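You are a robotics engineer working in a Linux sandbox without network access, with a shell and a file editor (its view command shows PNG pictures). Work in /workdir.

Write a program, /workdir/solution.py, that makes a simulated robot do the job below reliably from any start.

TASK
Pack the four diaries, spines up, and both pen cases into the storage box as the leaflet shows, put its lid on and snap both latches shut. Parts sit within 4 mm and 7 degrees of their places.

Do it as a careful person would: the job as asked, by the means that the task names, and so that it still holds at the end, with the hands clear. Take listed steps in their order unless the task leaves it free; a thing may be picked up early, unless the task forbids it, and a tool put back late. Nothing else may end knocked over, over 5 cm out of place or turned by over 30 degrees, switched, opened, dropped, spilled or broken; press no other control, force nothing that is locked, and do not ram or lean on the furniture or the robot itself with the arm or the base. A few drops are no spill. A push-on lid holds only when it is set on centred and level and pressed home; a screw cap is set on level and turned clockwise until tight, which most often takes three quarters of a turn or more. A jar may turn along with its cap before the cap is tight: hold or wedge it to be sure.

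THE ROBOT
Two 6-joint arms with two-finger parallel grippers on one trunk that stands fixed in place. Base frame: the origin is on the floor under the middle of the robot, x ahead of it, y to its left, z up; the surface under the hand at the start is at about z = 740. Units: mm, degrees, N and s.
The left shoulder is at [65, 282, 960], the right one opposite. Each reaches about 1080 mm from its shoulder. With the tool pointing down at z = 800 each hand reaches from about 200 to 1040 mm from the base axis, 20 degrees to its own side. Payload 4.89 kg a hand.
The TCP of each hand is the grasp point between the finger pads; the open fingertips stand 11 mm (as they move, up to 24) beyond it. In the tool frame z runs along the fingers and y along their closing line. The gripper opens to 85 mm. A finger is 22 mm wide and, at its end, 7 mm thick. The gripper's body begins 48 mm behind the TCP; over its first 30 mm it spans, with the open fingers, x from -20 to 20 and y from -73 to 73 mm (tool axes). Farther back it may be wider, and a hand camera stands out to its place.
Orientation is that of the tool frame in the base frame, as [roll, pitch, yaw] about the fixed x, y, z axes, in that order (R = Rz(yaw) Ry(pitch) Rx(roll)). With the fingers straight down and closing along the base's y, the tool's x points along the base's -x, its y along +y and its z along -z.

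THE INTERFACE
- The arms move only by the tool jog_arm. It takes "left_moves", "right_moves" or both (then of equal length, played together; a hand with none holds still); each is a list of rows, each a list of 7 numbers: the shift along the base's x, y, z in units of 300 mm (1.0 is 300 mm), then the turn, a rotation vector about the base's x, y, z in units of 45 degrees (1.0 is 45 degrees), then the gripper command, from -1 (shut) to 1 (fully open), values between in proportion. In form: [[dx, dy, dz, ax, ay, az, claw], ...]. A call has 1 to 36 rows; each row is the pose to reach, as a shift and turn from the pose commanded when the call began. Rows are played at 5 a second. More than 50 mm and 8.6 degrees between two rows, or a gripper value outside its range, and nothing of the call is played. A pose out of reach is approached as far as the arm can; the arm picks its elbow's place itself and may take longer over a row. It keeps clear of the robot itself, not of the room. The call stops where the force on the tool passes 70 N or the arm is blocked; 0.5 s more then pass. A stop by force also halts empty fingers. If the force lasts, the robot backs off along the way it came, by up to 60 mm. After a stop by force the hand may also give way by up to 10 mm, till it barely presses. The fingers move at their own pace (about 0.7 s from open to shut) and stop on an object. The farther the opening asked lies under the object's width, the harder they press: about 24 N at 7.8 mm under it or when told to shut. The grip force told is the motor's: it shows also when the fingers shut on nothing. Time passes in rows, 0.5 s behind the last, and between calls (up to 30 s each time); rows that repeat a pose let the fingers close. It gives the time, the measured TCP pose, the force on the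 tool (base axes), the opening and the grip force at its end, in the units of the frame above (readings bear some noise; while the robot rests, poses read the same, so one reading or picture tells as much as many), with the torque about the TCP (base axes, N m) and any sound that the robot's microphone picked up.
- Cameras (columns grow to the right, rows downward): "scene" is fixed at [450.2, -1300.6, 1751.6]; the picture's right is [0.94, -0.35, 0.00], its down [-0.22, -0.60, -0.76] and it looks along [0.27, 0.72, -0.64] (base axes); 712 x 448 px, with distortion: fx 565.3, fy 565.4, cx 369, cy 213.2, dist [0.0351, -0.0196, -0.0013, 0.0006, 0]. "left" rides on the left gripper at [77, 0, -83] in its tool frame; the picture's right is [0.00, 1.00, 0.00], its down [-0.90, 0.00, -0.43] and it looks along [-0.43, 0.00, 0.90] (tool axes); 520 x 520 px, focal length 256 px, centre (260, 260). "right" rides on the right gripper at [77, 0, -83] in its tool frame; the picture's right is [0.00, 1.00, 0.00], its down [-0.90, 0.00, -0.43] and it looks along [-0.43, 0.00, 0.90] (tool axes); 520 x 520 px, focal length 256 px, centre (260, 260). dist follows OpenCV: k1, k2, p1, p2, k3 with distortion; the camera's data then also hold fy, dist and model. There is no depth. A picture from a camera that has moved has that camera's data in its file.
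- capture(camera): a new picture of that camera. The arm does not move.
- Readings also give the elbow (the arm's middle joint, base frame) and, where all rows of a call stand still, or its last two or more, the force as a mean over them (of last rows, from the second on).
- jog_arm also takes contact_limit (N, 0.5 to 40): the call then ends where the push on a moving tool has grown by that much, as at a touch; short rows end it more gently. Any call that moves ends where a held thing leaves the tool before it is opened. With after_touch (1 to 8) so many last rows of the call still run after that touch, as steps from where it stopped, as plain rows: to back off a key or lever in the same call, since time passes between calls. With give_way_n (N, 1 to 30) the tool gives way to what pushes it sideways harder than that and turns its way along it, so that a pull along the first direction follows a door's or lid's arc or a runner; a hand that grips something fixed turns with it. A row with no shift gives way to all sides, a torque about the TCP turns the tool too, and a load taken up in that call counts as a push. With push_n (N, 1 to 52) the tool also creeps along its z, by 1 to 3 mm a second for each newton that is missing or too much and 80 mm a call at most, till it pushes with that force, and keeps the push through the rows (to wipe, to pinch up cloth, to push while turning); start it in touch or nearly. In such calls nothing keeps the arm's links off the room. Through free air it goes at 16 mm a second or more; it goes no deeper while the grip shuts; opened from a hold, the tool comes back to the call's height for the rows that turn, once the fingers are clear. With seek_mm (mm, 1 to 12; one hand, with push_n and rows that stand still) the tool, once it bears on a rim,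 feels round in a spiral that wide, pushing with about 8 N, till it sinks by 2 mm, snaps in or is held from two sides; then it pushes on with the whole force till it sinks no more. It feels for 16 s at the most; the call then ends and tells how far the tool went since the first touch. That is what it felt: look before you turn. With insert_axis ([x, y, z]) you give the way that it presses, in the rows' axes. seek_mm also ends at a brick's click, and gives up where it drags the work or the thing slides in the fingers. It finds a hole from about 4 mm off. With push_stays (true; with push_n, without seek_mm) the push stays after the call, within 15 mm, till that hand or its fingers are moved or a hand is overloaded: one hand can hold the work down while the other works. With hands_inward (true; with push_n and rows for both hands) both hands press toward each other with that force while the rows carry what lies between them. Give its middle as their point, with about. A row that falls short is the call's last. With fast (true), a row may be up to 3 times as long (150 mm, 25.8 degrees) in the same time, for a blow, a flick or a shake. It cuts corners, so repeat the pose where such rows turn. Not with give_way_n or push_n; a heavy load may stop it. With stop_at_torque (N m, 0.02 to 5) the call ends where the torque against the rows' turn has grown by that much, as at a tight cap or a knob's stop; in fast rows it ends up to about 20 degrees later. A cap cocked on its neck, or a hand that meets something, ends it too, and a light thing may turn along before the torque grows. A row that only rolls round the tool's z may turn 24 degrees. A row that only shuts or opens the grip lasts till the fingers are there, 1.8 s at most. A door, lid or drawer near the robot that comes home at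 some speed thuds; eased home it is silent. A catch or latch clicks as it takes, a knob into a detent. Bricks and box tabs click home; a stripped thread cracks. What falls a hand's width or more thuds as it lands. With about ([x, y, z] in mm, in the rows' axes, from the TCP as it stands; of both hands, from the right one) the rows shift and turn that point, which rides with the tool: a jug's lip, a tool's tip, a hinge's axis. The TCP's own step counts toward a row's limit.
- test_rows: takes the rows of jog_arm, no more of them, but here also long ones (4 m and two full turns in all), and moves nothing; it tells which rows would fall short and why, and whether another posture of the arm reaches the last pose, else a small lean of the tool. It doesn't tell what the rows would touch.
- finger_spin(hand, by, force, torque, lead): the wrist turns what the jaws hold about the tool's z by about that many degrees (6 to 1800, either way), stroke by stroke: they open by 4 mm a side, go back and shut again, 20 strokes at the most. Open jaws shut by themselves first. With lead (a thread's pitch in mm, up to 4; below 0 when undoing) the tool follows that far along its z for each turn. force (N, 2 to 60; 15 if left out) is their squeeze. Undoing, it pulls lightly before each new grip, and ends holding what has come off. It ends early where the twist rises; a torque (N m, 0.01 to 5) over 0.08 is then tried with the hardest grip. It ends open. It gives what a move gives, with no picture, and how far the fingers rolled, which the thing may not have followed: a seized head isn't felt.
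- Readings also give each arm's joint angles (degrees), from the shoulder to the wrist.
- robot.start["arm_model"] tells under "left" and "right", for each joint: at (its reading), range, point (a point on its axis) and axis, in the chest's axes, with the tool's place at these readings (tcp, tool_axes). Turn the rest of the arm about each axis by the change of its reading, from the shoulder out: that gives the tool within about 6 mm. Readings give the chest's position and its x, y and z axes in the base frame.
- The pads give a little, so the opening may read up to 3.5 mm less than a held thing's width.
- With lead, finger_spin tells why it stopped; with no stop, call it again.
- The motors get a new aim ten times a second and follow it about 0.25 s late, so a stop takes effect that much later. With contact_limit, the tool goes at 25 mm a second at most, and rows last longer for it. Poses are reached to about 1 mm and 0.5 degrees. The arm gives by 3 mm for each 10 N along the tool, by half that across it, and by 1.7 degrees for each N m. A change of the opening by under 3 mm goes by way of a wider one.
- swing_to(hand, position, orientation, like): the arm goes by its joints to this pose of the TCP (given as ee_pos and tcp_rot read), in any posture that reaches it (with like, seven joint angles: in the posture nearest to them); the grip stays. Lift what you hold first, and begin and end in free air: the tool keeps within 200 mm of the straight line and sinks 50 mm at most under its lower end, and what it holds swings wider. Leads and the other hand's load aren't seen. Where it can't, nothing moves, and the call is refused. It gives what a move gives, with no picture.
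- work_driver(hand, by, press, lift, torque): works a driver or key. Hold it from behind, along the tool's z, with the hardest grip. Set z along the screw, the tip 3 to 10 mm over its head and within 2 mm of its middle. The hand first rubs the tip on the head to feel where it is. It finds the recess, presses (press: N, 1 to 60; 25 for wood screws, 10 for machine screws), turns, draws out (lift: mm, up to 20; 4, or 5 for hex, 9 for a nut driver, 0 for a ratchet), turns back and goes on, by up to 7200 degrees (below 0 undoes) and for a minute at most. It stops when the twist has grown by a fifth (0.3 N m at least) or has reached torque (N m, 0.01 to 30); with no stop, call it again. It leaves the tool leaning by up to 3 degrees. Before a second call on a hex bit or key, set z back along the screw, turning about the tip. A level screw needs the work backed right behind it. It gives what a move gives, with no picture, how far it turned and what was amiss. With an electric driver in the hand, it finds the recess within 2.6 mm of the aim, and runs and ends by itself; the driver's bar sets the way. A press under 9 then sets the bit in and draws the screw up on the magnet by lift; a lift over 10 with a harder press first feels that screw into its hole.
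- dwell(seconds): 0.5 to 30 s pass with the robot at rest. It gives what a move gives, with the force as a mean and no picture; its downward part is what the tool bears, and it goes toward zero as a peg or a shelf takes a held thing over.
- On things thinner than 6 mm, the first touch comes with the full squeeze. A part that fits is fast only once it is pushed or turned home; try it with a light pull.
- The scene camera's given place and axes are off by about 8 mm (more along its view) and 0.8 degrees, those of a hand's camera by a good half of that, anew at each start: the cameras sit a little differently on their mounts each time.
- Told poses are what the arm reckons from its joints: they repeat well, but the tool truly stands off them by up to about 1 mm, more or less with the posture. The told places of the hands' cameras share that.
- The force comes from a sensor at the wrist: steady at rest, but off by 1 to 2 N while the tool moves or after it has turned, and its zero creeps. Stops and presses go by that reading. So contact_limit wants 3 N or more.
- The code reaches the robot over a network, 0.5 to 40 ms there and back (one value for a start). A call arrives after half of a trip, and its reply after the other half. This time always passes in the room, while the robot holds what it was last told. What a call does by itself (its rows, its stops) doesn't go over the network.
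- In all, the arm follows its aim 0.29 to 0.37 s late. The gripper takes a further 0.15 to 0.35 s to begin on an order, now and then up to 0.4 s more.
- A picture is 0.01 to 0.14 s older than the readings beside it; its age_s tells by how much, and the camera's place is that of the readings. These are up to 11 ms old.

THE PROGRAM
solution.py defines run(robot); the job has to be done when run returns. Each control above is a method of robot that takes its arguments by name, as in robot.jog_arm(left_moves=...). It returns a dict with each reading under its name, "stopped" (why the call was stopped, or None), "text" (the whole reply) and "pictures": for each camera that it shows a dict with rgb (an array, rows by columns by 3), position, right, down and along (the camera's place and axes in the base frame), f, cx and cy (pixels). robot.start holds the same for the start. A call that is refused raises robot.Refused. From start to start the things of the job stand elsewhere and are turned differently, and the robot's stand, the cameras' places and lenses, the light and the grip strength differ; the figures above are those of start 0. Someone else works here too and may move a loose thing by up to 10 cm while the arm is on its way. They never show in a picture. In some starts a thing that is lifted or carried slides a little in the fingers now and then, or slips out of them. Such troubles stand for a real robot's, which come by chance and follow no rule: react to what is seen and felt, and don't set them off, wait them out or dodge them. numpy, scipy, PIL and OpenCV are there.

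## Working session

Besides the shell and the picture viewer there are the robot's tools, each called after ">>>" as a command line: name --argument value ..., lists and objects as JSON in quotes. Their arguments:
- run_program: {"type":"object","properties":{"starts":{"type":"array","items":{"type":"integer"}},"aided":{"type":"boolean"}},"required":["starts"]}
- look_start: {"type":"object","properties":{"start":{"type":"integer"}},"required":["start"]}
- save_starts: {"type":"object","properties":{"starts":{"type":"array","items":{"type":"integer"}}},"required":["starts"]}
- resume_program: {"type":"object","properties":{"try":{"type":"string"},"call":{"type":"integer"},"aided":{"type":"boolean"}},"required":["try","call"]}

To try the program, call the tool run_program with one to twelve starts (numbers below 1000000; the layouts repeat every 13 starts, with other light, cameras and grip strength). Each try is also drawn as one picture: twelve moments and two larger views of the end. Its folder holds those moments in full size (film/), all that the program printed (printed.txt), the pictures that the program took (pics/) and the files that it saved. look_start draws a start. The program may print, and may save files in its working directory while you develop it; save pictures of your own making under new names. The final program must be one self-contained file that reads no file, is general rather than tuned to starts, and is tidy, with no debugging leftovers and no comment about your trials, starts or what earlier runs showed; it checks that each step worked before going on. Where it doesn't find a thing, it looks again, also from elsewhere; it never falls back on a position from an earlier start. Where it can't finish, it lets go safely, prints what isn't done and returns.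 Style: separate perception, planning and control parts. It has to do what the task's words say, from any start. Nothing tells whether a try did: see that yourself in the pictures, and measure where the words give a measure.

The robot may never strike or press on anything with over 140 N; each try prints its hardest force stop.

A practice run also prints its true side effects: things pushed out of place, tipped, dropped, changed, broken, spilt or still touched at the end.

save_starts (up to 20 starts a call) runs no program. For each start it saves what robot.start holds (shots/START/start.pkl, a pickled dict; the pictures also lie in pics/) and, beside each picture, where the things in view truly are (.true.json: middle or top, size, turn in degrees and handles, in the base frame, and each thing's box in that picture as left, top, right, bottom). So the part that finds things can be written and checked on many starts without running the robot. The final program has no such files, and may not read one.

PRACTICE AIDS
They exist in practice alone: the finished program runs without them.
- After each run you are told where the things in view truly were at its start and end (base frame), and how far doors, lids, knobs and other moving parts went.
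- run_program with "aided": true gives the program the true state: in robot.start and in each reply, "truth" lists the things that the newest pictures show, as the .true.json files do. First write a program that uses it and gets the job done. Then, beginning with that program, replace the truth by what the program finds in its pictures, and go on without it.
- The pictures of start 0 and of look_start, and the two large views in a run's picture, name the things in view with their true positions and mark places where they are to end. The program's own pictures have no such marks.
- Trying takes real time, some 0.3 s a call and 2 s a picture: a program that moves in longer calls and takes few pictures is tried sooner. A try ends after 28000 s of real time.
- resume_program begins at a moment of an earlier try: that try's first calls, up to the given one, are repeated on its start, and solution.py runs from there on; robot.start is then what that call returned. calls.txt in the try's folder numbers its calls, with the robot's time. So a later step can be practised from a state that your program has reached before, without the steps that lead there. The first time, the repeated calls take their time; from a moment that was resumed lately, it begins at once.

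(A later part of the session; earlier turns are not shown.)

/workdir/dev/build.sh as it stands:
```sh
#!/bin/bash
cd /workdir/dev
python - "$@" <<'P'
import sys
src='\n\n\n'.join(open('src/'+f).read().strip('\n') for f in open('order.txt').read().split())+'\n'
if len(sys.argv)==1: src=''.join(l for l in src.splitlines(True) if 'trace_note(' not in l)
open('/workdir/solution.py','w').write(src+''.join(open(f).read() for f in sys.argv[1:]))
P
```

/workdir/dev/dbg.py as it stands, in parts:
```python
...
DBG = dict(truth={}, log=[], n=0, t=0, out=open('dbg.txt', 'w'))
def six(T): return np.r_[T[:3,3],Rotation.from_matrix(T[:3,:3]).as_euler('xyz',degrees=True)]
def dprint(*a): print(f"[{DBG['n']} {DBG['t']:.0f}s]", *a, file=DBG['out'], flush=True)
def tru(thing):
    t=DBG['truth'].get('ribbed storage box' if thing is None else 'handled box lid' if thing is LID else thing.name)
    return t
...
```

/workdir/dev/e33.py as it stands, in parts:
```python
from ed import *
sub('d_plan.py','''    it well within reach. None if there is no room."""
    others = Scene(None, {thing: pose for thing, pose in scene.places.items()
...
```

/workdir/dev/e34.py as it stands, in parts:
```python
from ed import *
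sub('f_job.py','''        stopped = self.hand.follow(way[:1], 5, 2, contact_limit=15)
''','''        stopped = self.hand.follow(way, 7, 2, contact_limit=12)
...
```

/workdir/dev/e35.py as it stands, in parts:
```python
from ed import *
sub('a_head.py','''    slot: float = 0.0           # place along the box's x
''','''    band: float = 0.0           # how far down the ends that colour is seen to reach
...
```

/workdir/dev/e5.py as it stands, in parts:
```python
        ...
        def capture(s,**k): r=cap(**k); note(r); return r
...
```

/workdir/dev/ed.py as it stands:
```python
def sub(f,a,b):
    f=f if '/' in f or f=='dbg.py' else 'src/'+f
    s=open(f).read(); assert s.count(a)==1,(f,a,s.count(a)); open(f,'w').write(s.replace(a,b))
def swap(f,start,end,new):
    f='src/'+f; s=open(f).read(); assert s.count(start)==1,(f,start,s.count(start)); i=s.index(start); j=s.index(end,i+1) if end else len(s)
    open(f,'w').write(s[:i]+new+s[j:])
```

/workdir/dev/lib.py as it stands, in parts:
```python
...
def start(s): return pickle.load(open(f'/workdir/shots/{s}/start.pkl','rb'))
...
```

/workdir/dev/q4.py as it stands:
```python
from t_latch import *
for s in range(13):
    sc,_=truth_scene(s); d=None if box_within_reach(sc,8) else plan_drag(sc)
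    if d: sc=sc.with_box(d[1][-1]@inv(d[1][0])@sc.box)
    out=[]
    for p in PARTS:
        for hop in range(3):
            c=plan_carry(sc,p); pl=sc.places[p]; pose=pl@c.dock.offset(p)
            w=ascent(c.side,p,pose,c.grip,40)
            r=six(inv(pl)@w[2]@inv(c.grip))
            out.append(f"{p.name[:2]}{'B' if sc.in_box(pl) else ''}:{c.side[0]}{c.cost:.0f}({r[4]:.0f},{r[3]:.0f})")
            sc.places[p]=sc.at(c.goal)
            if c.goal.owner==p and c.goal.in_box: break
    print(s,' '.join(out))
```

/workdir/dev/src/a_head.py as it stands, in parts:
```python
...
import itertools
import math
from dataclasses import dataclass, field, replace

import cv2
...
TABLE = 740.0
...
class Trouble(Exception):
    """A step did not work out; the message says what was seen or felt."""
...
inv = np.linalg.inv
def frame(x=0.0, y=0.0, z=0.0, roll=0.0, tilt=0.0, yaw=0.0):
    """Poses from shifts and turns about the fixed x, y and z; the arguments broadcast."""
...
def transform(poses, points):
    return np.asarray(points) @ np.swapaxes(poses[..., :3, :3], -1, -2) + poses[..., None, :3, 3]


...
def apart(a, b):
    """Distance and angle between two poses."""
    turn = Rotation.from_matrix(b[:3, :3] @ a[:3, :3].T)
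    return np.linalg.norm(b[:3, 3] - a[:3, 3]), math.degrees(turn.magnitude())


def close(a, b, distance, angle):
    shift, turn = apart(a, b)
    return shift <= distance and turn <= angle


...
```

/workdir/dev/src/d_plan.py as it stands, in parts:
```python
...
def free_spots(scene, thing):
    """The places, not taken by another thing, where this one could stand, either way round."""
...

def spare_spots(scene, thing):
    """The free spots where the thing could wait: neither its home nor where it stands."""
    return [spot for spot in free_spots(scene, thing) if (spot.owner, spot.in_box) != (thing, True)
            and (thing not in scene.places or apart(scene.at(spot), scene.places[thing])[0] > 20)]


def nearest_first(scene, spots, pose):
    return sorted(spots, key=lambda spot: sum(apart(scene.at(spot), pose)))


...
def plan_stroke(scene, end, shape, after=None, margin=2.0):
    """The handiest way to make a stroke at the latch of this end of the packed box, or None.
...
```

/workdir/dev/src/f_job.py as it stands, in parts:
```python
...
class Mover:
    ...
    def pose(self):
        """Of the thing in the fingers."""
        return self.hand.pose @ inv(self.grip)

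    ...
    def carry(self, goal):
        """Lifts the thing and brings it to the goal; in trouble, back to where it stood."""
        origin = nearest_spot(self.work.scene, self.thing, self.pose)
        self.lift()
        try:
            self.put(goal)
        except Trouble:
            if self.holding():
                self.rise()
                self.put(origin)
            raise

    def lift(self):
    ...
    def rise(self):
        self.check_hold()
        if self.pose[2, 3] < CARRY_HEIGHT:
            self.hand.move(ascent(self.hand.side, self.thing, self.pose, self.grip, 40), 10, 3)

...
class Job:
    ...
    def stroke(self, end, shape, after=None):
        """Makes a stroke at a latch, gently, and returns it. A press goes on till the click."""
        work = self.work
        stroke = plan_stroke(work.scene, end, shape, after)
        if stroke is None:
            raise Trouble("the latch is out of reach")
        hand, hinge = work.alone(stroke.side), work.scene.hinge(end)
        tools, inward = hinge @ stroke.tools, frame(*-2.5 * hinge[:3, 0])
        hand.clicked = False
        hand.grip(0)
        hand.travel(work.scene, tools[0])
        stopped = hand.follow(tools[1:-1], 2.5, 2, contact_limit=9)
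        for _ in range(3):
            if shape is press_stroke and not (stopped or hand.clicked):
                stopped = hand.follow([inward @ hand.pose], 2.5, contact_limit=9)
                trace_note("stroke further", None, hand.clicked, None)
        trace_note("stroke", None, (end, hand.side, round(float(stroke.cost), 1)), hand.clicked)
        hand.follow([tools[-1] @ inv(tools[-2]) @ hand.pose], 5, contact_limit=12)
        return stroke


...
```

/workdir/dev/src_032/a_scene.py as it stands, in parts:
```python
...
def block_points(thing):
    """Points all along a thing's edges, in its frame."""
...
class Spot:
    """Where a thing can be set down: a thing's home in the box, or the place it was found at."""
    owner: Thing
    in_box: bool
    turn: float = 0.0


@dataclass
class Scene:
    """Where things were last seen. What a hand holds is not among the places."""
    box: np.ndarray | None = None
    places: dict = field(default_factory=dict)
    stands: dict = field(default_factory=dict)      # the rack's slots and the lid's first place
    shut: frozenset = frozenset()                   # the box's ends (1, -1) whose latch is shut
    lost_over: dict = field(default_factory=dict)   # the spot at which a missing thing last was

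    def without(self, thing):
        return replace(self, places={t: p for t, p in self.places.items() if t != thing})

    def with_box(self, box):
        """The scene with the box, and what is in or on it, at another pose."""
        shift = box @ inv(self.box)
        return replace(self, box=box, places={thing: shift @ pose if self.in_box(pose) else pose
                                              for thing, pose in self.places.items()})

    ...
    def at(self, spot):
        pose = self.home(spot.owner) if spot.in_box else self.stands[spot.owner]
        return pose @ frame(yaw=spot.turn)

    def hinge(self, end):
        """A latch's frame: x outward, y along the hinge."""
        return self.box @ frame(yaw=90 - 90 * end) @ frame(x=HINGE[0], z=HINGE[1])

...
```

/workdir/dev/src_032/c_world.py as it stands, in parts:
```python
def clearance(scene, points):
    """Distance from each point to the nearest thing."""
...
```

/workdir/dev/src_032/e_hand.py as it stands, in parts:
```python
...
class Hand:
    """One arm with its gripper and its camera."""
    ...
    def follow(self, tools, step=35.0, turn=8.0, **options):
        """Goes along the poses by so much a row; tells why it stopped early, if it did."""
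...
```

```bash
cd /workdir/dev; sed -n 1,62p ../runs/037_start2011/dbg.txt | sed 's/the force on the tool changed.*got//' | cut -c1-190
```

```text
[14 26s]   calibration  [0.18, 0.17, 0.3, 0.11] 0.5412882144150426
[31 67s]   calibration  [0.17, 0.15, 0.2, 0.19] 0.5517379559792523
[36 81s]     thing blue d sup 0.93 n 74 d 0.4 1.00 true-est [ 0.9 -0.5  0. ] yaw -0.0 tilt 0/0.0
[36 81s]     thing pink d sup 1.00 n 47 d 0.7 1.00 true-est [ 0.2 -1.2  0. ] yaw 0.1 tilt 0/0.0
[36 81s]     thing purple sup 1.00 n 65 d 0.5 1.00 true-est [ 1.5 -9.   0. ] yaw -0.1 tilt 0/0.0
[36 81s]     thing white  sup 0.99 n 79 d 0.4 1.00 true-est [ 0.9 -0.9  0. ] yaw 0.4 tilt 0/0.0
[36 81s]     thing yellow sup 0.96 n 67 d 0.9 1.00 true-est [1.7 1.9 0. ] yaw 0.2 tilt 0/0.0
[36 81s]     thing green  sup 0.91 n 73 d 0.5 1.00 true-est [ 0.6 -0.6  0. ] yaw 0.3 tilt 0/0.0
[36 81s]     thing lid sup 0.35 n 44 d 0.5 1.00 true-est [ 500.4 -218.7    0.3] yaw 37.4 tilt 0/0.0
[36 81s]     thing lid sup 0.54 n 68 d 0.3 1.00 true-est [-177.3 -392.2 -151.7] yaw -52.7 tilt 0/0.0
[41 93s]     thing lid sup 0.46 n 43 d 1.0 1.00 true-est [ 355.5 -170.7    0.3] yaw 37.6 tilt 0/0.0
[41 93s]     thing lid sup 0.44 n 36 d 0.9 1.00 true-est [-607.8  234.6 -151.7] yaw 63.9 tilt 0/0.0
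[46 105s]     thing lid sup 1.00 n 126 d 0.3 1.00 true-est [ 0.7 -0.1  0.3] yaw -0.1 tilt 0/0.0
[46 105s] PLAN blue diary right cost 2.9 lean 0 tip [  0.   0. 103.] cam [ -0. -77. 210.] 0,11 -> blue diary True 0 (1.1s)
[49 114s]     thing blue d sup 1.00 n 77 d 0.2 1.00 true-est [0.9 0.3 0. ] yaw 0.0 tilt 0/0.0
[56 136s]     hand blue d sup 1.00 n 45 d 2.8 [-0.1 -0.5 -2.1 -0.4  0.   0.1] true-est [0.1 1.2 1.5] yaw 0.2 tilt 5/5.0
[56 136s]     box  sup 0.99 n 109 d 0.2  true-est [ 0.2  1.  -0.5] yaw -0.4 tilt 0/0.0
[58 142s]     hand blue d sup 1.00 n 45 d 2.7 [-0.1 -0.6 -1.7 -0.4  0.   0.1] true-est [0.3 1.2 0.9] yaw -0.3 tilt 5/5.3
[58 142s]     box  sup 0.97 n 70 d 0.2  true-est [ 0.3  1.2 -0.5] yaw -0.4 tilt 0/0.0
[61 149s]   seat blue d [ 0.2  0.9  0.5  0.1  0.  -0.2] (5, 5)
[64 155s]     box  sup 0.98 n 104 d 0.2  true-est [ 0.2  1.2 -0.5] yaw -0.4 tilt 0/0.0
[64 155s]     thing blue d sup 1.00 n 80 d 0.1 1.00 true-est [-0.4  0.9  0. ] yaw -0.5 tilt 0/0.0
[64 155s]   home blue d [-0.6  0.8  0. ]
[64 155s] PLAN pink diary left cost 3.6 lean -7 tip [ 0.  0. 98.] cam [ -0.   89.5 194.8] 0,11 -> blue diary False 0 (2.8s)
[69 169s]     thing pink d sup 1.00 n 80 d 0.2 1.00 true-est [-0.3  0.3  0. ] yaw 0.2 tilt 0/0.0
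[76 189s]     hand pink d sup 1.00 n 45 d 2.2 [-0.1  1.  -2.3  0.6  0.   0. ] true-est [ 0.  -0.2  2.6] yaw -0.3 tilt 0/0.8
[77 192s] STOP left stopped in row 13 (left hand):  None [783.2, 91.1, 1003.6] [0.0, -0.3, -4.2] 28.0
[81 197s]     hand pink d sup 1.00 n 46 d 1.9 [-0.  -0.2 -1.9 -0.1 -0.   0. ] true-est [-0.7  0.8  1.9] yaw -0.3 tilt 1/0.3
[82 200s] STOP left stopped in row 12 (left hand):  None [785.7, 92.9, 1004.3] [-0.6, 1.0, -2.3] 28.0
[86 206s]     hand pink d sup 1.00 n 45 d 2.2 [ 0.  -0.3 -1.8 -0.1 -0.   0. ] true-est [-0.7  0.3  1.7] yaw 0.1 tilt 1/0.5
[87 208s] STOP left stopped in row 12 (left hand):  None [780.1, 90.2, 1004.1] [-0.4, 1.0, -3.5] 28.0
[91 214s]     hand pink d sup 1.00 n 45 d 2.3 [ 0.  -0.3 -2.  -0.1 -0.   0. ] true-est [ 0.2 -0.5  2.2] yaw 0.1 tilt 1/0.3
[92 217s] STOP left stopped in row 12 (left hand):  None [783.6, 90.8, 1004.0] [0.2, -0.7, -3.1] 28.0
[96 222s]     hand pink d sup 1.00 n 45 d 2.2 [ 0.  -0.8 -1.7 -0.4  0.   0. ] true-est [-0.5  0.1  1.6] yaw 0.2 tilt 0/0.2
[97 225s] STOP left stopped in row 12 (left hand):  None [786.4, 92.3, 1003.2] [0.3, 0.0, -3.2] 28.0
[101 230s]     hand pink d sup 1.00 n 45 d 2.3 [ 0.1 -0.4 -2.  -0.2 -0.  -0. ] true-est [-0.2 -0.2  2.7] yaw -0.4 tilt 1/0.2
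[102 233s] STOP left stopped in row 12 (left hand):  None [781.3, 90.8, 1003.2] [0.1, 0.0, -1.6] 28.0
[106 240s]     hand pink d sup 1.00 n 45 d 2.2 [ 0.1 -0.2 -0.9 -0.1 -0.  -0. ] true-est [-0.2  0.4  0.7] yaw 0.0 tilt 7/6.9
[108 246s]     hand pink d sup 1.00 n 45 d 2.1 [ 0.1 -0.4 -0.6 -0.2  0.   0. ] true-est [-0.8  0.1  0.6] yaw 0.2 tilt 2/1.5
[111 254s] STOP left stopped in row 11 (left hand):  None [928.4, 131.5, 871.8] [-0.7, -0.5, -2.1] 28.0
[111 254s]   seat pink d [ 0.5  0.5 -0.   0.4  0.1 -0. ] (0, 0)
[114 259s]     thing pink d sup 1.00 n 80 d 0.2 1.00 true-est [0.6 0.5 0. ] yaw 0.1 tilt 0/0.0
[114 259s] PLAN pink diary left cost 3.6 lean -7 tip [ 0.  0. 98.] cam [ -0.   89.5 194.8] 0,11 -> blue diary False 0 (3.3s)
[117 265s]     thing pink d sup 1.00 n 80 d 0.2 1.00 true-est [0.6 0.5 0. ] yaw 0.1 tilt 0/0.0
[124 285s]     hand pink d sup 1.00 n 46 d 1.9 [-0.1  0.6 -2.3  0.3 -0.   0. ] true-est [0.2 0.2 2. ] yaw 0.1 tilt 1/0.4
[125 288s] STOP left stopped in row 12 (left hand):  None [784.3, 91.1, 1004.0] [0.1, -0.2, -2.7] 28.0
[129 293s]     hand pink d sup 1.00 n 46 d 1.9 [-0.1  0.5 -2.2  0.2 -0.   0. ] true-est [-0.4 -0.1  1.9] yaw 0.2 tilt 0/0.2
[130 296s] STOP left stopped in row 12 (left hand):  None [786.2, 92.4, 1004.4] [-0.3, -0.4, -2.9] 28.0
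[134 302s]     hand pink d sup 1.00 n 45 d 2.2 [-0.1 -0.3 -1.7 -0.2 -0.   0. ] true-est [0.2 0.3 2.5] yaw 0.2 tilt 0/0.2
[135 305s] STOP left stopped in row 12 (left hand):  None [780.8, 90.1, 1004.0] [0.0, -0.3, -3.8] 28.0
[139 310s]     hand pink d sup 1.00 n 46 d 1.9 [-0.1  0.3 -2.4  0.1 -0.   0. ] true-est [ 0.4 -0.1  2.8] yaw -0.2 tilt 1/0.2
[140 313s] STOP left stopped in row 12 (left hand):  None [784.3, 90.7, 1004.1] [0.0, 0.0, -2.6] 28.0
[144 318s]     hand pink d sup 1.00 n 46 d 1.9 [-0.1  0.2 -2.2  0.  -0.   0. ] true-est [-0.1  0.5  2.2] yaw 0.2 tilt 1/0.3
[145 321s] STOP left stopped in row 13 (left hand):  None [786.0, 91.2, 1002.7] [0.5, -0.4, -4.4] 28.0
[149 327s]     hand pink d sup 1.00 n 46 d 2.0 [ 0.  -1.9 -2.2 -1.2  0.   0. ] true-est [-0.6  0.2  2.9] yaw 0.4 tilt 2/1.1
[150 330s] STOP left stopped in row 12 (left hand):  None [780.3, 90.7, 1002.2] [0.5, -0.3, -2.7] 28.0
[154 336s]     hand pink d sup 1.00 n 46 d 1.9 [ 0.  -1.2 -1.3 -0.8  0.   0. ] true-est [-0.2 -0.1  1.5] yaw -0.2 tilt 8/7.5
[156 342s]     hand pink d sup 1.00 n 45 d 2.2 [ 0.1 -1.8 -0.8 -1.2  0.   0. ] true-est [-0.7  0.1  1.1] yaw -0.1 tilt 2/2.0
[159 350s] STOP left stopped in row 10 (left hand):  None [927.7, 131.2, 873.3] [0.3, -0.6, -1.3] 28.0
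[159 350s]   seat pink d [ 0.1  0.7  1.5  0.3 -0.1  0.2] (0, 0)
[162 354s]     thing pink d sup 1.00 n 80 d 0.2 1.00 true-est [-0.5  0.9  0. ] yaw -0.3 tilt 0/0.0
[162 354s] PLAN pink diary left cost 3.6 lean -7 tip [ 0.  0. 98.] cam [ -0.   89.5 194.8] 0,11 -> blue diary False 0 (3.2s)
```

```bash
cd /workdir/dev; python - <<'E'
import cv2,numpy as np,glob
fs=sorted(glob.glob('/workdir/runs/036_start2007/pics/*.png'))[-4:]
ims=[]
for f in fs:
    im=cv2.imread(f)[40:360,80:440].copy(); cv2.putText(im,f.split('/')[-1][:-4],(3,14),0,.45,(0,255,255),1); ims.append(im)
cv2.imwrite('/tmp/m1.png',np.hstack(ims))
E
tail -68 ../runs/036_start2007/calls.txt | sed 's/ s jog_arm//' | tr '\n' ';'
```

```text
192 481.8 s capture;193 483.3;194 484.7;195 484.7 s capture;196 488.2;197 489.7;198 493.9;199 495.3;200 497.3;201 497.3 s capture;202 499.1;203 502.5;204 505.5;205 510.5;206 512.7;207 515.7;208 516.5;209 517.9;210 519.3;211 524.5;212 526.1;213 527.7;214 529.3;215 532.1;216 534.9;217 538.3;218 539.7;219 541.5;220 541.5 s capture;221 543.5;222 547.0;223 550.0;224 555.0;225 560.0;226 563.0;227 563.8;228 565.2;229 566.6;230 571.8;231 574.6;232 577.5;233 580.6;234 582.1;235 583.9;236 583.9 s capture;237 585.5;238 586.9;239 587.0 s capture;240 590.8;241 592.2;242 594.0;243 598.4;244 599.8;245 604.8;246 609.8;247 612.6;248 613.4;249 614.8;250 616.2;251 621.4;252 624.2;253 628.6;254 630.0;255 633.7;256 635.1;257 635.1 s capture;258 638.9;259 640.3;
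```

View /tmp/m1.png

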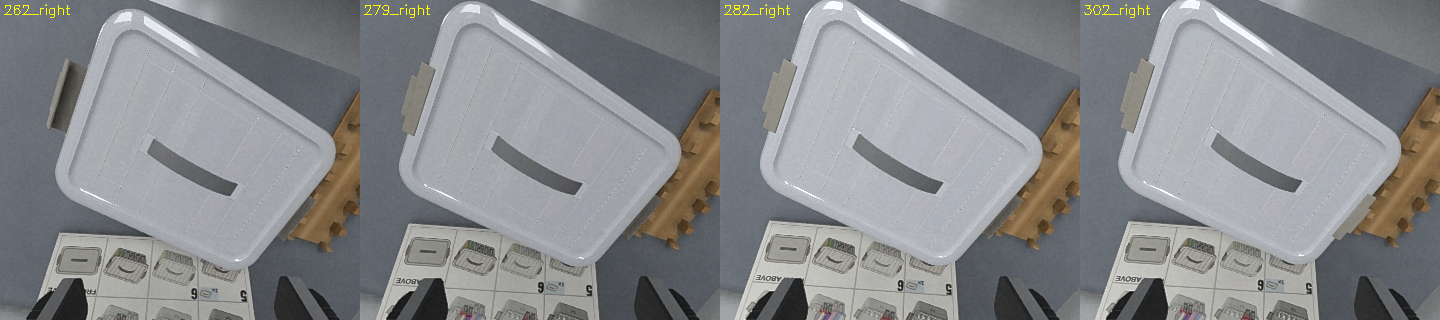

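>>> run_program --starts '[2007]' --aided true

```text
start 2007: the program ran to its end; ended at 611 s after 253 calls; force stops 0; side effects: none; picture: runs/038_start2007/film.png
truly, at the start (base frame, mm): ribbed storage box middle [803.0, -203.0, 822.0], turned -103.0 degrees; blue diary middle [761.0, 142.0, 812.0], turned 177.0 degrees; pink diary middle [909.0, 134.0, 812.0], turned 177.0 degrees; purple diary middle [708.0, 145.0, 812.0], turned 177.0 degrees; white diary middle [856.0, 137.0, 812.0], turned 177.0 degrees; green pen case middle [808.0, 139.0, 810.0], turned 177.0 degrees; yellow pen case middle [660.0, 147.0, 810.0], turned 177.0 degrees; handled box lid middle [901.0, -664.0, 760.0], turned 158.0 degrees; right ribbed box latch middle [762.0, -384.0, 876.0], turned to 120.0 degrees (shut 0.0, open 120.0); left ribbed box latch middle [843.0, -22.0, 876.0], turned to 120.0 degrees (shut 0.0, open 120.0); book rack middle [787.0, 140.0, 762.0], turned -3.0 degrees
truly, at the end (base frame, mm): ribbed storage box middle [802.0, -204.0, 822.0], turned -102.0 degrees; blue diary middle [826.0, -95.0, 806.0], turned 78.0 degrees; pink diary middle [816.0, -142.0, 806.0], turned 78.0 degrees; purple diary middle [805.0, -190.0, 806.0], turned 77.0 degrees; white diary middle [794.0, -237.0, 806.0], turned 77.0 degrees; green pen case middle [786.0, -279.0, 804.0], turned 78.0 degrees; yellow pen case middle [777.0, -317.0, 804.0], turned 78.0 degrees; handled box lid middle [802.0, -204.0, 912.0], turned 78.0 degrees; right ribbed box latch middle [766.0, -368.0, 902.0], turned to -0.0 degrees (shut 0.0, open 120.0)
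truly, parts that move: right ribbed box latch turns from 0 (shut) to 120 (open) degrees: 120 at the start, -0 to 120 on the way, -0 at the end; left ribbed box latch turns from 0 (shut) to 120 (open) degrees: 120 at the start, -0 to 120 on the way, -0 at the end
The box is packed and latched.
```

```bash
cd /workdir/dev; cat > x9.py <<'E'
def EXPERIMENT(robot):
    r=robot.dwell(seconds=0.5); robot.start=dict(r,pictures={k:robot.capture(camera=k)['pictures'][k] for k in ('scene','left','right')})
    h=Hand(robot,'right'); h.opening=0; b=tru(None); sc=Scene(frame(*b['centre'][:2],TABLE,yaw=b['yaw'])); H=sc.hinge(1)
    def rep(): dprint(six(inv(H)@h.pose@frame(z=24)),tru(None)['centre'],[(v.get('now'),v['n']) for k,v in sorted(DBG['truth'].items()) if 'latch' in k],h.readings['right_ft_force'],h.width)
    rep(); st=plan_stroke(sc,1,press_stroke,plan_stroke(sc,1,lift_stroke)); dprint('plan',[six(t@frame(z=24))[:3] for t in st.tools])
    tools=h.pose@inv(st.tools[0])@st.tools
    for t in tools[1:-1]: h.follow([t],2.5,2,contact_limit=9); rep()
E
./build.sh dbg.py x9.py
```

```text
(no output)
```

>>> resume_program --try "036_start2007" --call 210 --aided true

```text
start 2007: the program ran to its end; ended at 533 s after 10 calls; force stops 0; side effects: nb box right latch is still touched; picture: runs/039_start2007/film.png
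truly, at the start (base frame, mm): ribbed storage box middle [803.0, -203.0, 822.0], turned -103.0 degrees; blue diary middle [761.0, 142.0, 812.0], turned 177.0 degrees; pink diary middle [909.0, 134.0, 812.0], turned 177.0 degrees; purple diary middle [708.0, 145.0, 812.0], turned 177.0 degrees; white diary middle [856.0, 137.0, 812.0], turned 177.0 degrees; green pen case middle [808.0, 139.0, 810.0], turned 177.0 degrees; yellow pen case middle [660.0, 147.0, 810.0], turned 177.0 degrees; handled box lid middle [901.0, -664.0, 760.0], turned 158.0 degrees; right ribbed box latch middle [762.0, -384.0, 876.0], turned to 120.0 degrees (shut 0.0, open 120.0); left ribbed box latch middle [843.0, -22.0, 876.0], turned to 120.0 degrees (shut 0.0, open 120.0); book rack middle [787.0, 140.0, 762.0], turned -3.0 degrees
truly, at the end (base frame, mm): ribbed storage box middle [807.0, -182.0, 822.0], turned -103.0 degrees; blue diary middle [831.0, -73.0, 806.0], turned 77.0 degrees; pink diary middle [821.0, -120.0, 806.0], turned 77.0 degrees; purple diary middle [810.0, -168.0, 806.0], turned 78.0 degrees; white diary middle [800.0, -216.0, 806.0], turned 77.0 degrees; green pen case middle [790.0, -257.0, 804.0], turned 77.0 degrees; yellow pen case middle [783.0, -294.0, 804.0], turned 78.0 degrees; handled box lid middle [807.0, -182.0, 912.0], turned 77.0 degrees; right ribbed box latch middle [767.0, -361.0, 894.0], turned to 57.2 degrees (shut 0.0, open 120.0); left ribbed box latch middle [848.0, -1.0, 876.0], turned to 120.0 degrees (shut 0.0, open 120.0); packing leaflet middle [1119.0, -175.0, 873.0], turned -78.0 degrees
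truly, parts that move: right ribbed box latch turns from 0 (shut) to 120 (open) degrees: 120 at the start, 57.2 to 120 on the way, 57.2 at the end; left ribbed box latch turns from 0 (shut) to 120 (open) degrees: 120 at the start, 120 to 120 on the way, 120 at the end
```

```bash
cd /workdir/runs; cut -c1-330 039*/dbg.txt
```

```text
[4 520s] [ 41.6   0.3 -10.6 179.6  55.1   0.1] [803.0, -202.0, 822.0] [(120.0, 4), (100.4, 4)] [-0.6, 0.0, -0.1] 0.0
[4 520s] plan [array([ 42. ,  -0. , -10.5]), array([ 14. ,  -0. , -10.5]), array([13.7, -0. , -5.2]), array([13.3, -0. , -0.8]), array([12.1, -0. ,  2.5]), array([ 9.9, -0. ,  5.1]), array([ 7. , -0. ,  6.9]), array([45. , -0. ,  6.9])]
[5 524s] !!MOVED ribbed storage box [803.0, -202.0, 822.0] -103.0 -> [807.0, -185.0, 822.0] -102.0 tilt 0 since 4
[5 524s] !!MOVED blue diary [827.0, -93.0, 806.0] 77.0 -> [830.0, -76.0, 806.0] 78.0 tilt 0 since 4
[5 524s] !!MOVED pink diary [817.0, -139.0, 806.0] 77.0 -> [820.0, -123.0, 806.0] 78.0 tilt 0 since 4
[5 524s] !!MOVED purple diary [806.0, -188.0, 806.0] 78.0 -> [810.0, -171.0, 806.0] 78.0 tilt 0 since 4
[5 524s] !!MOVED white diary [796.0, -236.0, 806.0] 77.0 -> [800.0, -219.0, 806.0] 77.0 tilt 0 since 4
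[5 524s] !!MOVED green pen case [786.0, -277.0, 804.0] 77.0 -> [789.0, -260.0, 804.0] 77.0 tilt 0 since 4
[5 524s] !!MOVED yellow pen case [778.0, -313.0, 804.0] 78.0 -> [782.0, -297.0, 804.0] 78.0 tilt 0 since 4
[5 524s] !!MOVED handled box lid [803.0, -202.0, 912.0] 77.0 -> [807.0, -185.0, 912.0] 78.0 tilt 0 since 4
[5 524s] [ 16.9   1.  -10.  179.5  54.9  -0.1] [807.0, -185.0, 822.0] [(120.0, 5), (95.5, 5)] [-1.9, -7.2, 0.7] 0.0
[6 526s] [ 13.6   0.2  -4.7 179.6  54.9   0. ] [807.0, -182.0, 822.0] [(120.0, 6), (84.4, 6)] [-1.9, -7.2, 0.7] 0.0
[7 528s] [ 12.4   0.5  -0.7 179.6  55.    0. ] [807.0, -182.0, 822.0] [(120.0, 7), (76.1, 7)] [-2.2, -5.9, 2.1] 0.0
[8 529s] [ 11.1   0.    2.4 179.7  55.   -0. ] [807.0, -182.0, 822.0] [(120.0, 8), (69.3, 8)] [-0.5, -4.0, 1.7] 0.0
[9 531s] [  9.3  -0.2   5.5 180.   55.5   0.7] [807.0, -182.0, 822.0] [(120.0, 9), (61.9, 9)] [-0.2, -2.7, 1.3] 0.0
[10 533s] [  7.8  -0.2   7.2 179.   55.3  -0.1] [807.0, -182.0, 822.0] [(120.0, 10), (57.2, 10)] [-2.6, -7.3, 5.5] 0.0
```

```bash
cd /workdir/dev; cat > x9.py <<'E'
def EXPERIMENT(robot):
    dprint(robot.start['stopped'],robot.start['right_ft_force'],robot.start['right_ft_torque'])
    r=robot.dwell(seconds=0.5); robot.start=dict(r,pictures={k:robot.capture(camera=k)['pictures'][k] for k in ('scene','left','right')})
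    h=Hand(robot,'right'); h.opening=0; b=tru(None); sc=Scene(frame(*b['centre'][:2],TABLE,yaw=b['yaw'])); H=sc.hinge(1)
    def rep(): dprint(six(inv(H)@h.pose@frame(z=24)),tru(None)['centre'],[(v.get('now'),v['n']) for k,v in sorted(DBG['truth'].items()) if 'latch' in k],H[:3,:3].T@h.readings['right_ft_force'],h.width)
    rep(); st=plan_stroke(sc,1,lift_stroke); dprint('plan',[six(t@frame(z=24))[[0,2]] for t in st.tools])
    h.follow([frame(*H[:3,0]*15)@h.pose],3); rep()
E
./build.sh dbg.py x9.py; cd ../runs; for d in 029* 030* 031* 032* 035* 038*; do grep -B1 'stroke' $d/dbg.txt | grep -A1 STOP | sed "s/^/$d /; s/the force on the tool changed.*got//" | cut -c1-170; done; grep -h HEARD 029*/dbg.txt 03[0-8]*/dbg.txt | grep -c click
```

```text
61
```

>>> resume_program --try "036_start2007" --call 206 --aided true

```text
start 2007: the program ran to its end; ended at 516 s after 5 calls; force stops 0; side effects: none; picture: runs/040_start2007/film.png
truly, at the start (base frame, mm): ribbed storage box middle [803.0, -203.0, 822.0], turned -103.0 degrees; blue diary middle [761.0, 142.0, 812.0], turned 177.0 degrees; pink diary middle [909.0, 134.0, 812.0], turned 177.0 degrees; purple diary middle [708.0, 145.0, 812.0], turned 177.0 degrees; white diary middle [856.0, 137.0, 812.0], turned 177.0 degrees; green pen case middle [808.0, 139.0, 810.0], turned 177.0 degrees; yellow pen case middle [660.0, 147.0, 810.0], turned 177.0 degrees; handled box lid middle [901.0, -664.0, 760.0], turned 158.0 degrees; right ribbed box latch middle [762.0, -384.0, 876.0], turned to 120.0 degrees (shut 0.0, open 120.0); left ribbed box latch middle [843.0, -22.0, 876.0], turned to 120.0 degrees (shut 0.0, open 120.0); book rack middle [787.0, 140.0, 762.0], turned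 -3.0 degrees
truly, at the end (base frame, mm): ribbed storage box middle [803.0, -202.0, 822.0], turned -103.0 degrees; blue diary middle [827.0, -93.0, 806.0], turned 77.0 degrees; pink diary middle [817.0, -139.0, 806.0], turned 77.0 degrees; purple diary middle [806.0, -188.0, 806.0], turned 78.0 degrees; white diary middle [796.0, -236.0, 806.0], turned 77.0 degrees; green pen case middle [786.0, -277.0, 804.0], turned 77.0 degrees; yellow pen case middle [778.0, -313.0, 804.0], turned 78.0 degrees; handled box lid middle [803.0, -202.0, 912.0], turned 77.0 degrees; right ribbed box latch middle [762.0, -384.0, 883.0], turned to 97.9 degrees (shut 0.0, open 120.0); left ribbed box latch middle [843.0, -21.0, 876.0], turned to 120.0 degrees (shut 0.0, open 120.0); packing leaflet middle [1119.0, -175.0, 873.0], turned -78.0 degrees
truly, parts that move: right ribbed box latch turns from 0 (shut) to 120 (open) degrees: 120 at the start, 97.9 to 120 on the way, 97.9 at the end; left ribbed box latch turns from 0 (shut) to 120 (open) degrees: 120 at the start, 120 to 120 on the way, 120 at the end
```

```bash
cd /workdir/runs; cut -c1-330 040*/dbg.txt
```

```text
[0 513s] stopped in row 8 (right hand): the force on the tool changed by as much as was asked; the commanded pose now lies on the row's line, as far along as the tool got [0.3, 0.3, -0.2] [-0.01, 0.01, 0.01]
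[4 514s] [  18.7    2.   -31.5 -179.5   55.     0.8] [803.0, -202.0, 822.0] [(120.0, 4), (98.8, 4)] [ 1.6  0.4 -1.6] 0.0
[4 514s] plan [array([ 59.2, -18.8]), array([ 18.4, -41.8]), array([ 18.4, -31.8]), array([ 21. , -26.5]), array([ 22.4, -20.9]), array([ 22.6, -15.1]), array([21.6, -9.4]), array([19.4, -4. ]), array([16.1,  0.8]), array([54.5, 12.3])]
[5 516s] [  32.9    1.7  -31.2 -179.5   55.     0.8] [803.0, -202.0, 822.0] [(120.0, 5), (97.9, 5)] [-0.2 -0.5 -0.9] 0.0
```

```bash
cd /workdir/dev; cat > e36.py <<'E'
from ed import *
sub('a_head.py','import math\n','import math\nfrom collections import Counter\n')
sub('a_scene.py','''    turn: float = 0.0


@dataclass
class Scene''','''    turn: float = 0.0
    along: float = 0.0          # from the middle of the slot


@dataclass
class Scene''')
sub('a_scene.py','''missing thing last was
''','''missing thing last was
    balked: Counter = field(default_factory=Counter)    # failed tries to set down, for each spot
''')
sub('a_scene.py','frame(yaw=spot.turn)','frame(y=spot.along, yaw=spot.turn)')
swap('d_plan.py','def spare_spots','def nearest_first','''def open_above(scene, thing, spot):
    """The spot, moved along the rack's slot if the box overhangs it; None if that does not help."""
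    for moved in (replace(spot, along=along) for along in (0, 12, -12)):
        on_its_way = transform(scene.at(moved) @ frame(z=50), block_points(thing))
        if spot.in_box or clearance(Scene(scene.box), on_its_way).min() > 6:
            return moved
    return None


def spare_spots(scene, thing):
    """The free spots where the thing could wait: neither its home nor where it stands."""
    place = scene.places.get(thing)
    spots = [open_above(scene, thing, spot) for spot in free_spots(scene, thing)
             if (spot.owner, spot.in_box) != (thing, True)
             and (place is None or apart(scene.at(spot), place)[0] > 20)]
    return [spot for spot in spots if spot and scene.balked[spot] < 3]


''')
sub('f_job.py','''                break
        self.rise()
        return False
''','''                break
        work.scene.balked[spot] += 1
        self.rise()
        return False
''')
sub('f_job.py','''        hand.follow([tools[-1] @ inv(tools[-2]) @ hand.pose], 5, contact_limit=12)
''','''        finished = close(hand.pose, tools[-2], 12, 10)
        hand.follow([tools[-1] @ inv(tools[-2]) @ hand.pose], 5, contact_limit=12)
        if shape is lift_stroke and not finished:
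            raise Trouble("the fingers were stopped before the latch was up")
''')
E
python e36.py; grep -n 'stands\[' src/*.py | cut -c1-140; python q4.py; python tp.py 9 2
```

```text
src/a_scene.py:63:            self.stands[thing] = pose
src/a_scene.py:68:            shift = self.places[parts[0]] @ inv(self.stands[parts[0]])
src/a_scene.py:69:            if all(stands_in(shift @ self.stands[part], self.places[part]) for part in parts):
src/a_scene.py:71:                    self.stands[part] = shift @ self.stands[part]
src/a_scene.py:88:        pose = self.home(spot.owner) if spot.in_box else self.stands[spot.owner]
src/f_job.py:151:                          and stands_in(scene.stands[part], scene.places[part])]
0 bl:l3(0,0) pi:l0(-2,-1) pu:r0(-3,2) wh:l4(0,0) wh:r0(-3,2) ye:r6(0,0) gr:l4(0,0) gr:r0(-3,2)
1 bl:l6(0,0) blB:r3(0,0) pi:l6(-9,-1) piB:r0(0,0) pu:r0(-1,1) wh:l1(-1,-0) ye:r5(-2,1) gr:l0(0,-0)
2 bl:l3(0,0) pi:l2(-8,-0) pu:r0(0,0) wh:l1(-5,-1) ye:r5(0,0) gr:r0(-3,3)
3 bl:r3(0,0) pi:l5(-6,-2) pi:r0(0,0) pu:r0(0,0) wh:r1(-6,1) ye:r5(0,0) gr:r0(-1,0)
4 bl:r3(-4,2) pi:l5(-5,-1) pi:r0(-4,2) pu:r0(0,0) wh:l4(-2,-1) wh:r0(-4,2) ye:r5(0,0) gr:r1(-7,2)
5 bl:r3(-3,3) pi:l1(-6,-1) pu:r0(0,0) wh:l2(-1,-0) ye:r5(0,0) gr:r0(-3,3)
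6 bl:l5(0,-0) blB:r3(0,0) pi:l7(-10,-0) piB:r0(0,0) pu:r0(-2,2) wh:l0(-2,-0) ye:l5(0,0) gr:l0(0,0)
7 bl:r5(-9,1) pi:l5(0,-0) piB:r0(0,0) pu:r0(-3,1) wh:l2(0,-0) ye:r5(0,0) gr:l1(0,-0)
8 bl:r6(-1,3) blB:r3(0,0) pi:l4(-3,0) pi:r1(1,-3) pu:r0(-1,4) wh:l2(0,0) ye:l6(0,0) gr:l0(0,0)
9 bl:r3(-3,1) pi:l4(-3,-2) pi:r0(-3,1) pu:r0(0,0) wh:l4(0,0) wh:r0(-3,1) ye:r5(0,0) gr:r1(-7,1)
10 bl:r3(-2,2) pi:r2(-5,2) pu:r0(0,0) wh:r0(-3,3) ye:r5(0,0) gr:r0(-2,2)
11 bl:l3(0,0) pi:l0(-4,-0) pu:r0(-1,1) wh:r4(-6,3) ye:r5(-1,2) gr:r1(-2,2)
12 bl:r3(-1,1) pi:l4(-4,-2) pi:r0(-1,1) pu:r0(0,0) wh:r1(-6,2) ye:r5(0,0) gr:r0(-3,2)
== layout 9 [ 838. -192.] -68
   pink d right cost  0.0 lean    0 tl   0 off    0 z   98 cam -1 camz  205 take 0,11 put 0,0 -> pink  True 0 room 4.0 t 0.7
   white  right cost  0.0 lean    0 tl   0 off    0 z   98 cam -1 camz  205 take 0,11 put 0,0 -> white True 0 room 4.0 t 0.7
   latch 1 lift_stroke right az -30 lean 55 x [ 0.5 -0.3 -0.8] slack 79.0 room 13.5 ends [17.7 15.2] spin -117.0 far 857.0
   latch 1 press_stroke right az -30 lean 55 x [ 0.5 -0.3 -0.8] slack 65.0 room 5.4 ends [10.1  8.9] spin -114.0 far 865.0
== layout 2 [ 773. -190.] -90
```

```bash
cd /workdir/dev; cat build.sh; ./build.sh dbg.py; wc -l ../solution.py; grep -n "balked\|open_above\|\.along" src/*.py
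```

```text
#!/bin/bash
cd /workdir/dev
python - "$@" <<'P'
import sys
src='\n\n\n'.join(open('src/'+f).read().strip('\n') for f in open('order.txt').read().split())+'\n'
if len(sys.argv)==1: src=''.join(l for l in src.splitlines(True) if 'trace_note(' not in l)
open('/workdir/solution.py','w').write(src+''.join(open(f).read() for f in sys.argv[1:]))
P
1935 ../solution.py
src/a_scene.py:40:    balked: Counter = field(default_factory=Counter)    # failed tries to set down, for each spot
src/a_scene.py:89:        return pose @ frame(y=spot.along, yaw=spot.turn)
src/d_plan.py:134:def open_above(scene, thing, spot):
src/d_plan.py:146:    spots = [open_above(scene, thing, spot) for spot in free_spots(scene, thing)
src/d_plan.py:149:    return [spot for spot in spots if spot and scene.balked[spot] < 3]
src/f_job.py:356:        work.scene.balked[spot] += 1
```

>>> run_program --starts '[2011]' --aided true

```text
start 2011: the program ran to its end; ended at 733 s after 294 calls; force stops 0; side effects: none; picture: runs/041_start2011/film.png
truly, at the start (base frame, mm): ribbed storage box middle [838.0, -192.0, 822.0], turned -68.0 degrees; blue diary middle [785.0, 89.0, 812.0], turned -164.0 degrees; pink diary middle [928.0, 129.0, 812.0], turned -164.0 degrees; purple diary middle [734.0, 75.0, 812.0], turned -164.0 degrees; white diary middle [877.0, 115.0, 812.0], turned -164.0 degrees; green pen case middle [831.0, 102.0, 810.0], turned -164.0 degrees; yellow pen case middle [688.0, 62.0, 810.0], turned -164.0 degrees; handled box lid middle [833.0, -629.0, 760.0], turned -120.0 degrees; left ribbed box latch middle [768.0, -21.0, 877.0], turned to 118.5 degrees (shut 0.0, open 120.0); right ribbed box latch middle [909.0, -363.0, 876.0], turned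 to 120.0 degrees (shut 0.0, open 120.0)
truly, at the end (base frame, mm): ribbed storage box middle [838.0, -191.0, 822.0], turned -68.0 degrees; blue diary middle [796.0, -88.0, 806.0], turned 112.0 degrees; pink diary middle [814.0, -134.0, 806.0], turned 112.0 degrees; purple diary middle [831.0, -178.0, 806.0], turned 112.0 degrees; white diary middle [850.0, -223.0, 806.0], turned 112.0 degrees; green pen case middle [867.0, -262.0, 804.0], turned 112.0 degrees; yellow pen case middle [880.0, -299.0, 804.0], turned 112.0 degrees; handled box lid middle [838.0, -191.0, 912.0], turned -68.0 degrees
truly, parts that move: left ribbed box latch turns from 0 (shut) to 120 (open) degrees: 118.5 at the start, -0 to 118.5 on the way, -0 at the end; right ribbed box latch turns from 0 (shut) to 120 (open) degrees: 120 at the start, -0 to 120 on the way, -0 at the end
While putting the lid on: the lid is not in the fingers.
The box is packed and latched.
```

View /workdir/runs/041_start2011/film.png

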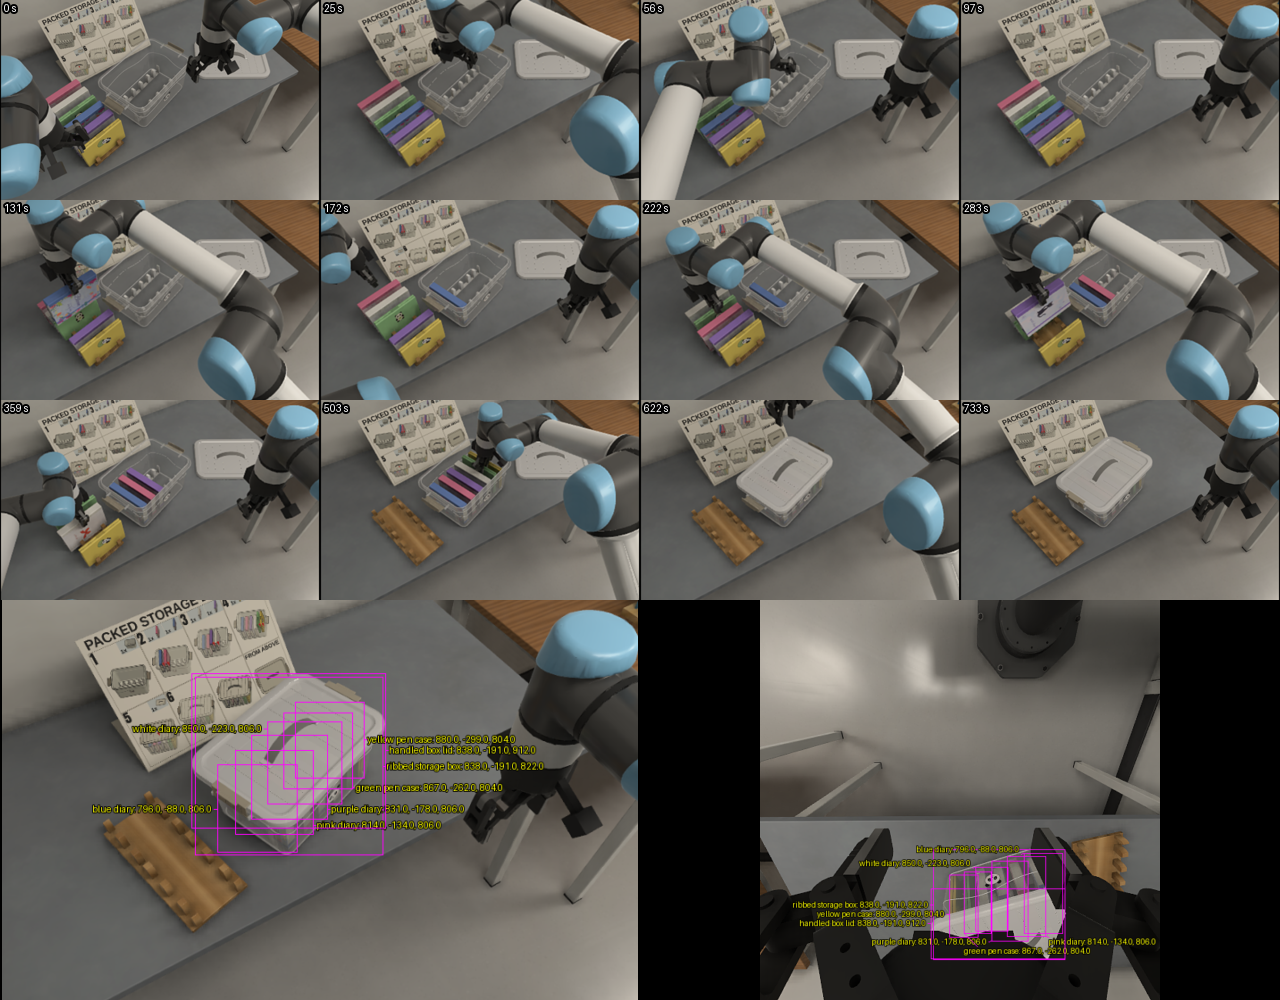

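```bash
cd /workdir/runs/041_start2011; ls; cat printed.txt; grep -n -i "lid" dbg.txt | head -60
```

```text
calls.txt
dbg.txt
film
film.png
log.pkl
pics
printed.txt
solution.py
While putting the lid on: the lid is not in the fingers.
The box is packed and latched.
10:[36 81s]     thing lid sup 0.42 n 53 d 0.4 1.00 true-est [ 502.  -215.7    0.3] yaw 37.8 tilt 0/0.0
11:[36 81s]     thing lid sup 0.52 n 65 d 0.3 1.00 true-est [-174.4 -393.3 -151.7] yaw -52.3 tilt 0/0.0
13:[41 93s]     thing lid sup 0.46 n 43 d 1.0 1.00 true-est [ 357.  -170.4    0.3] yaw 37.7 tilt 0/0.0
14:[41 93s]     thing lid sup 0.46 n 38 d 1.0 1.00 true-est [-618.2  215.5 -151.7] yaw 65.9 tilt 0/0.0
15:[46 104s]     thing lid sup 1.00 n 126 d 0.3 1.00 true-est [0.4 0.5 0.3] yaw 0.3 tilt 0/0.0
107:[204 516s] PLAN lid right cost 0.0 lean 0 tip [ 0.  0. 18.] cam [ -0.  77. 125.] 0,22 -> lid True 0 (0.2s)
108:[207 523s]     thing lid sup 1.00 n 119 d 0.1 1.00 true-est [0.8 0.  0.3] yaw 0.3 tilt 0/0.0
110:[213 544s]   TROUBLE  the lid is not in the fingers None
111:[217 552s]     thing lid sup 1.00 n 126 d 0.2 1.00 true-est [ 0.7 -0.6  0.3] yaw 0.2 tilt 0/0.0
112:[217 552s] PLAN lid right cost 0.0 lean 0 tip [ 0.  0. 18.] cam [ -0.  77. 125.] 0,22 -> lid True 0 (0.2s)
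113:[220 558s]     thing lid sup 1.00 n 120 d 0.1 1.00 true-est [ 1.1 -0.2  0.3] yaw 0.2 tilt 0/0.0
114:[226 583s] !!SLID handled box lid [ 0.5  0.3 22.8] -> [ 0.4  0.1 26.8] tilt 0 0 since 225
115:[231 590s]     hand lid sup 0.63 n 83 d 0.2 [-0.6  0.4 -4.4  0.   0.3 -0.2] true-est [ 0.6 -0.4 -0.4] yaw 0.2 tilt 0/0.3
117:[236 596s]     hand lid sup 0.69 n 90 d 0.2 [ 0.  0.  0.  0. -0. -0.] true-est [ 0.9 -0.1 -0.7] yaw 0.7 tilt 0/0.3
120:[239 602s]   seat lid [ 0.1 -0.7  3.1 -0.4  0.  -0.3] (0, 0)
122:[245 612s]     thing lid sup 1.00 n 113 d 0.1 1.00 true-est [1.2 0.6 0.3] yaw 0.0 tilt 0/0.0
123:[245 612s]   home lid [-1.1 -0.9 -0.5]
124:[251 624s]     thing lid sup 0.98 n 123 d 0.2 1.00 true-est [1.  0.8 0.3] yaw 0.2 tilt 0/0.0
128:[271 676s]     thing lid sup 0.92 n 116 d 0.2 1.00 true-est [ 0.8 -0.3  0.3] yaw 0.4 tilt 0/0.0
130:[274 679s]     thing lid sup 0.92 n 116 d 0.2 1.00 true-est [ 0.8 -0.1  0.3] yaw 0.3 tilt 0/0.0
134:[292 728s]     thing lid sup 0.87 n 109 d 0.3 1.00 true-est [1.2 0.2 0.3] yaw 0.4 tilt 0/0.0
```

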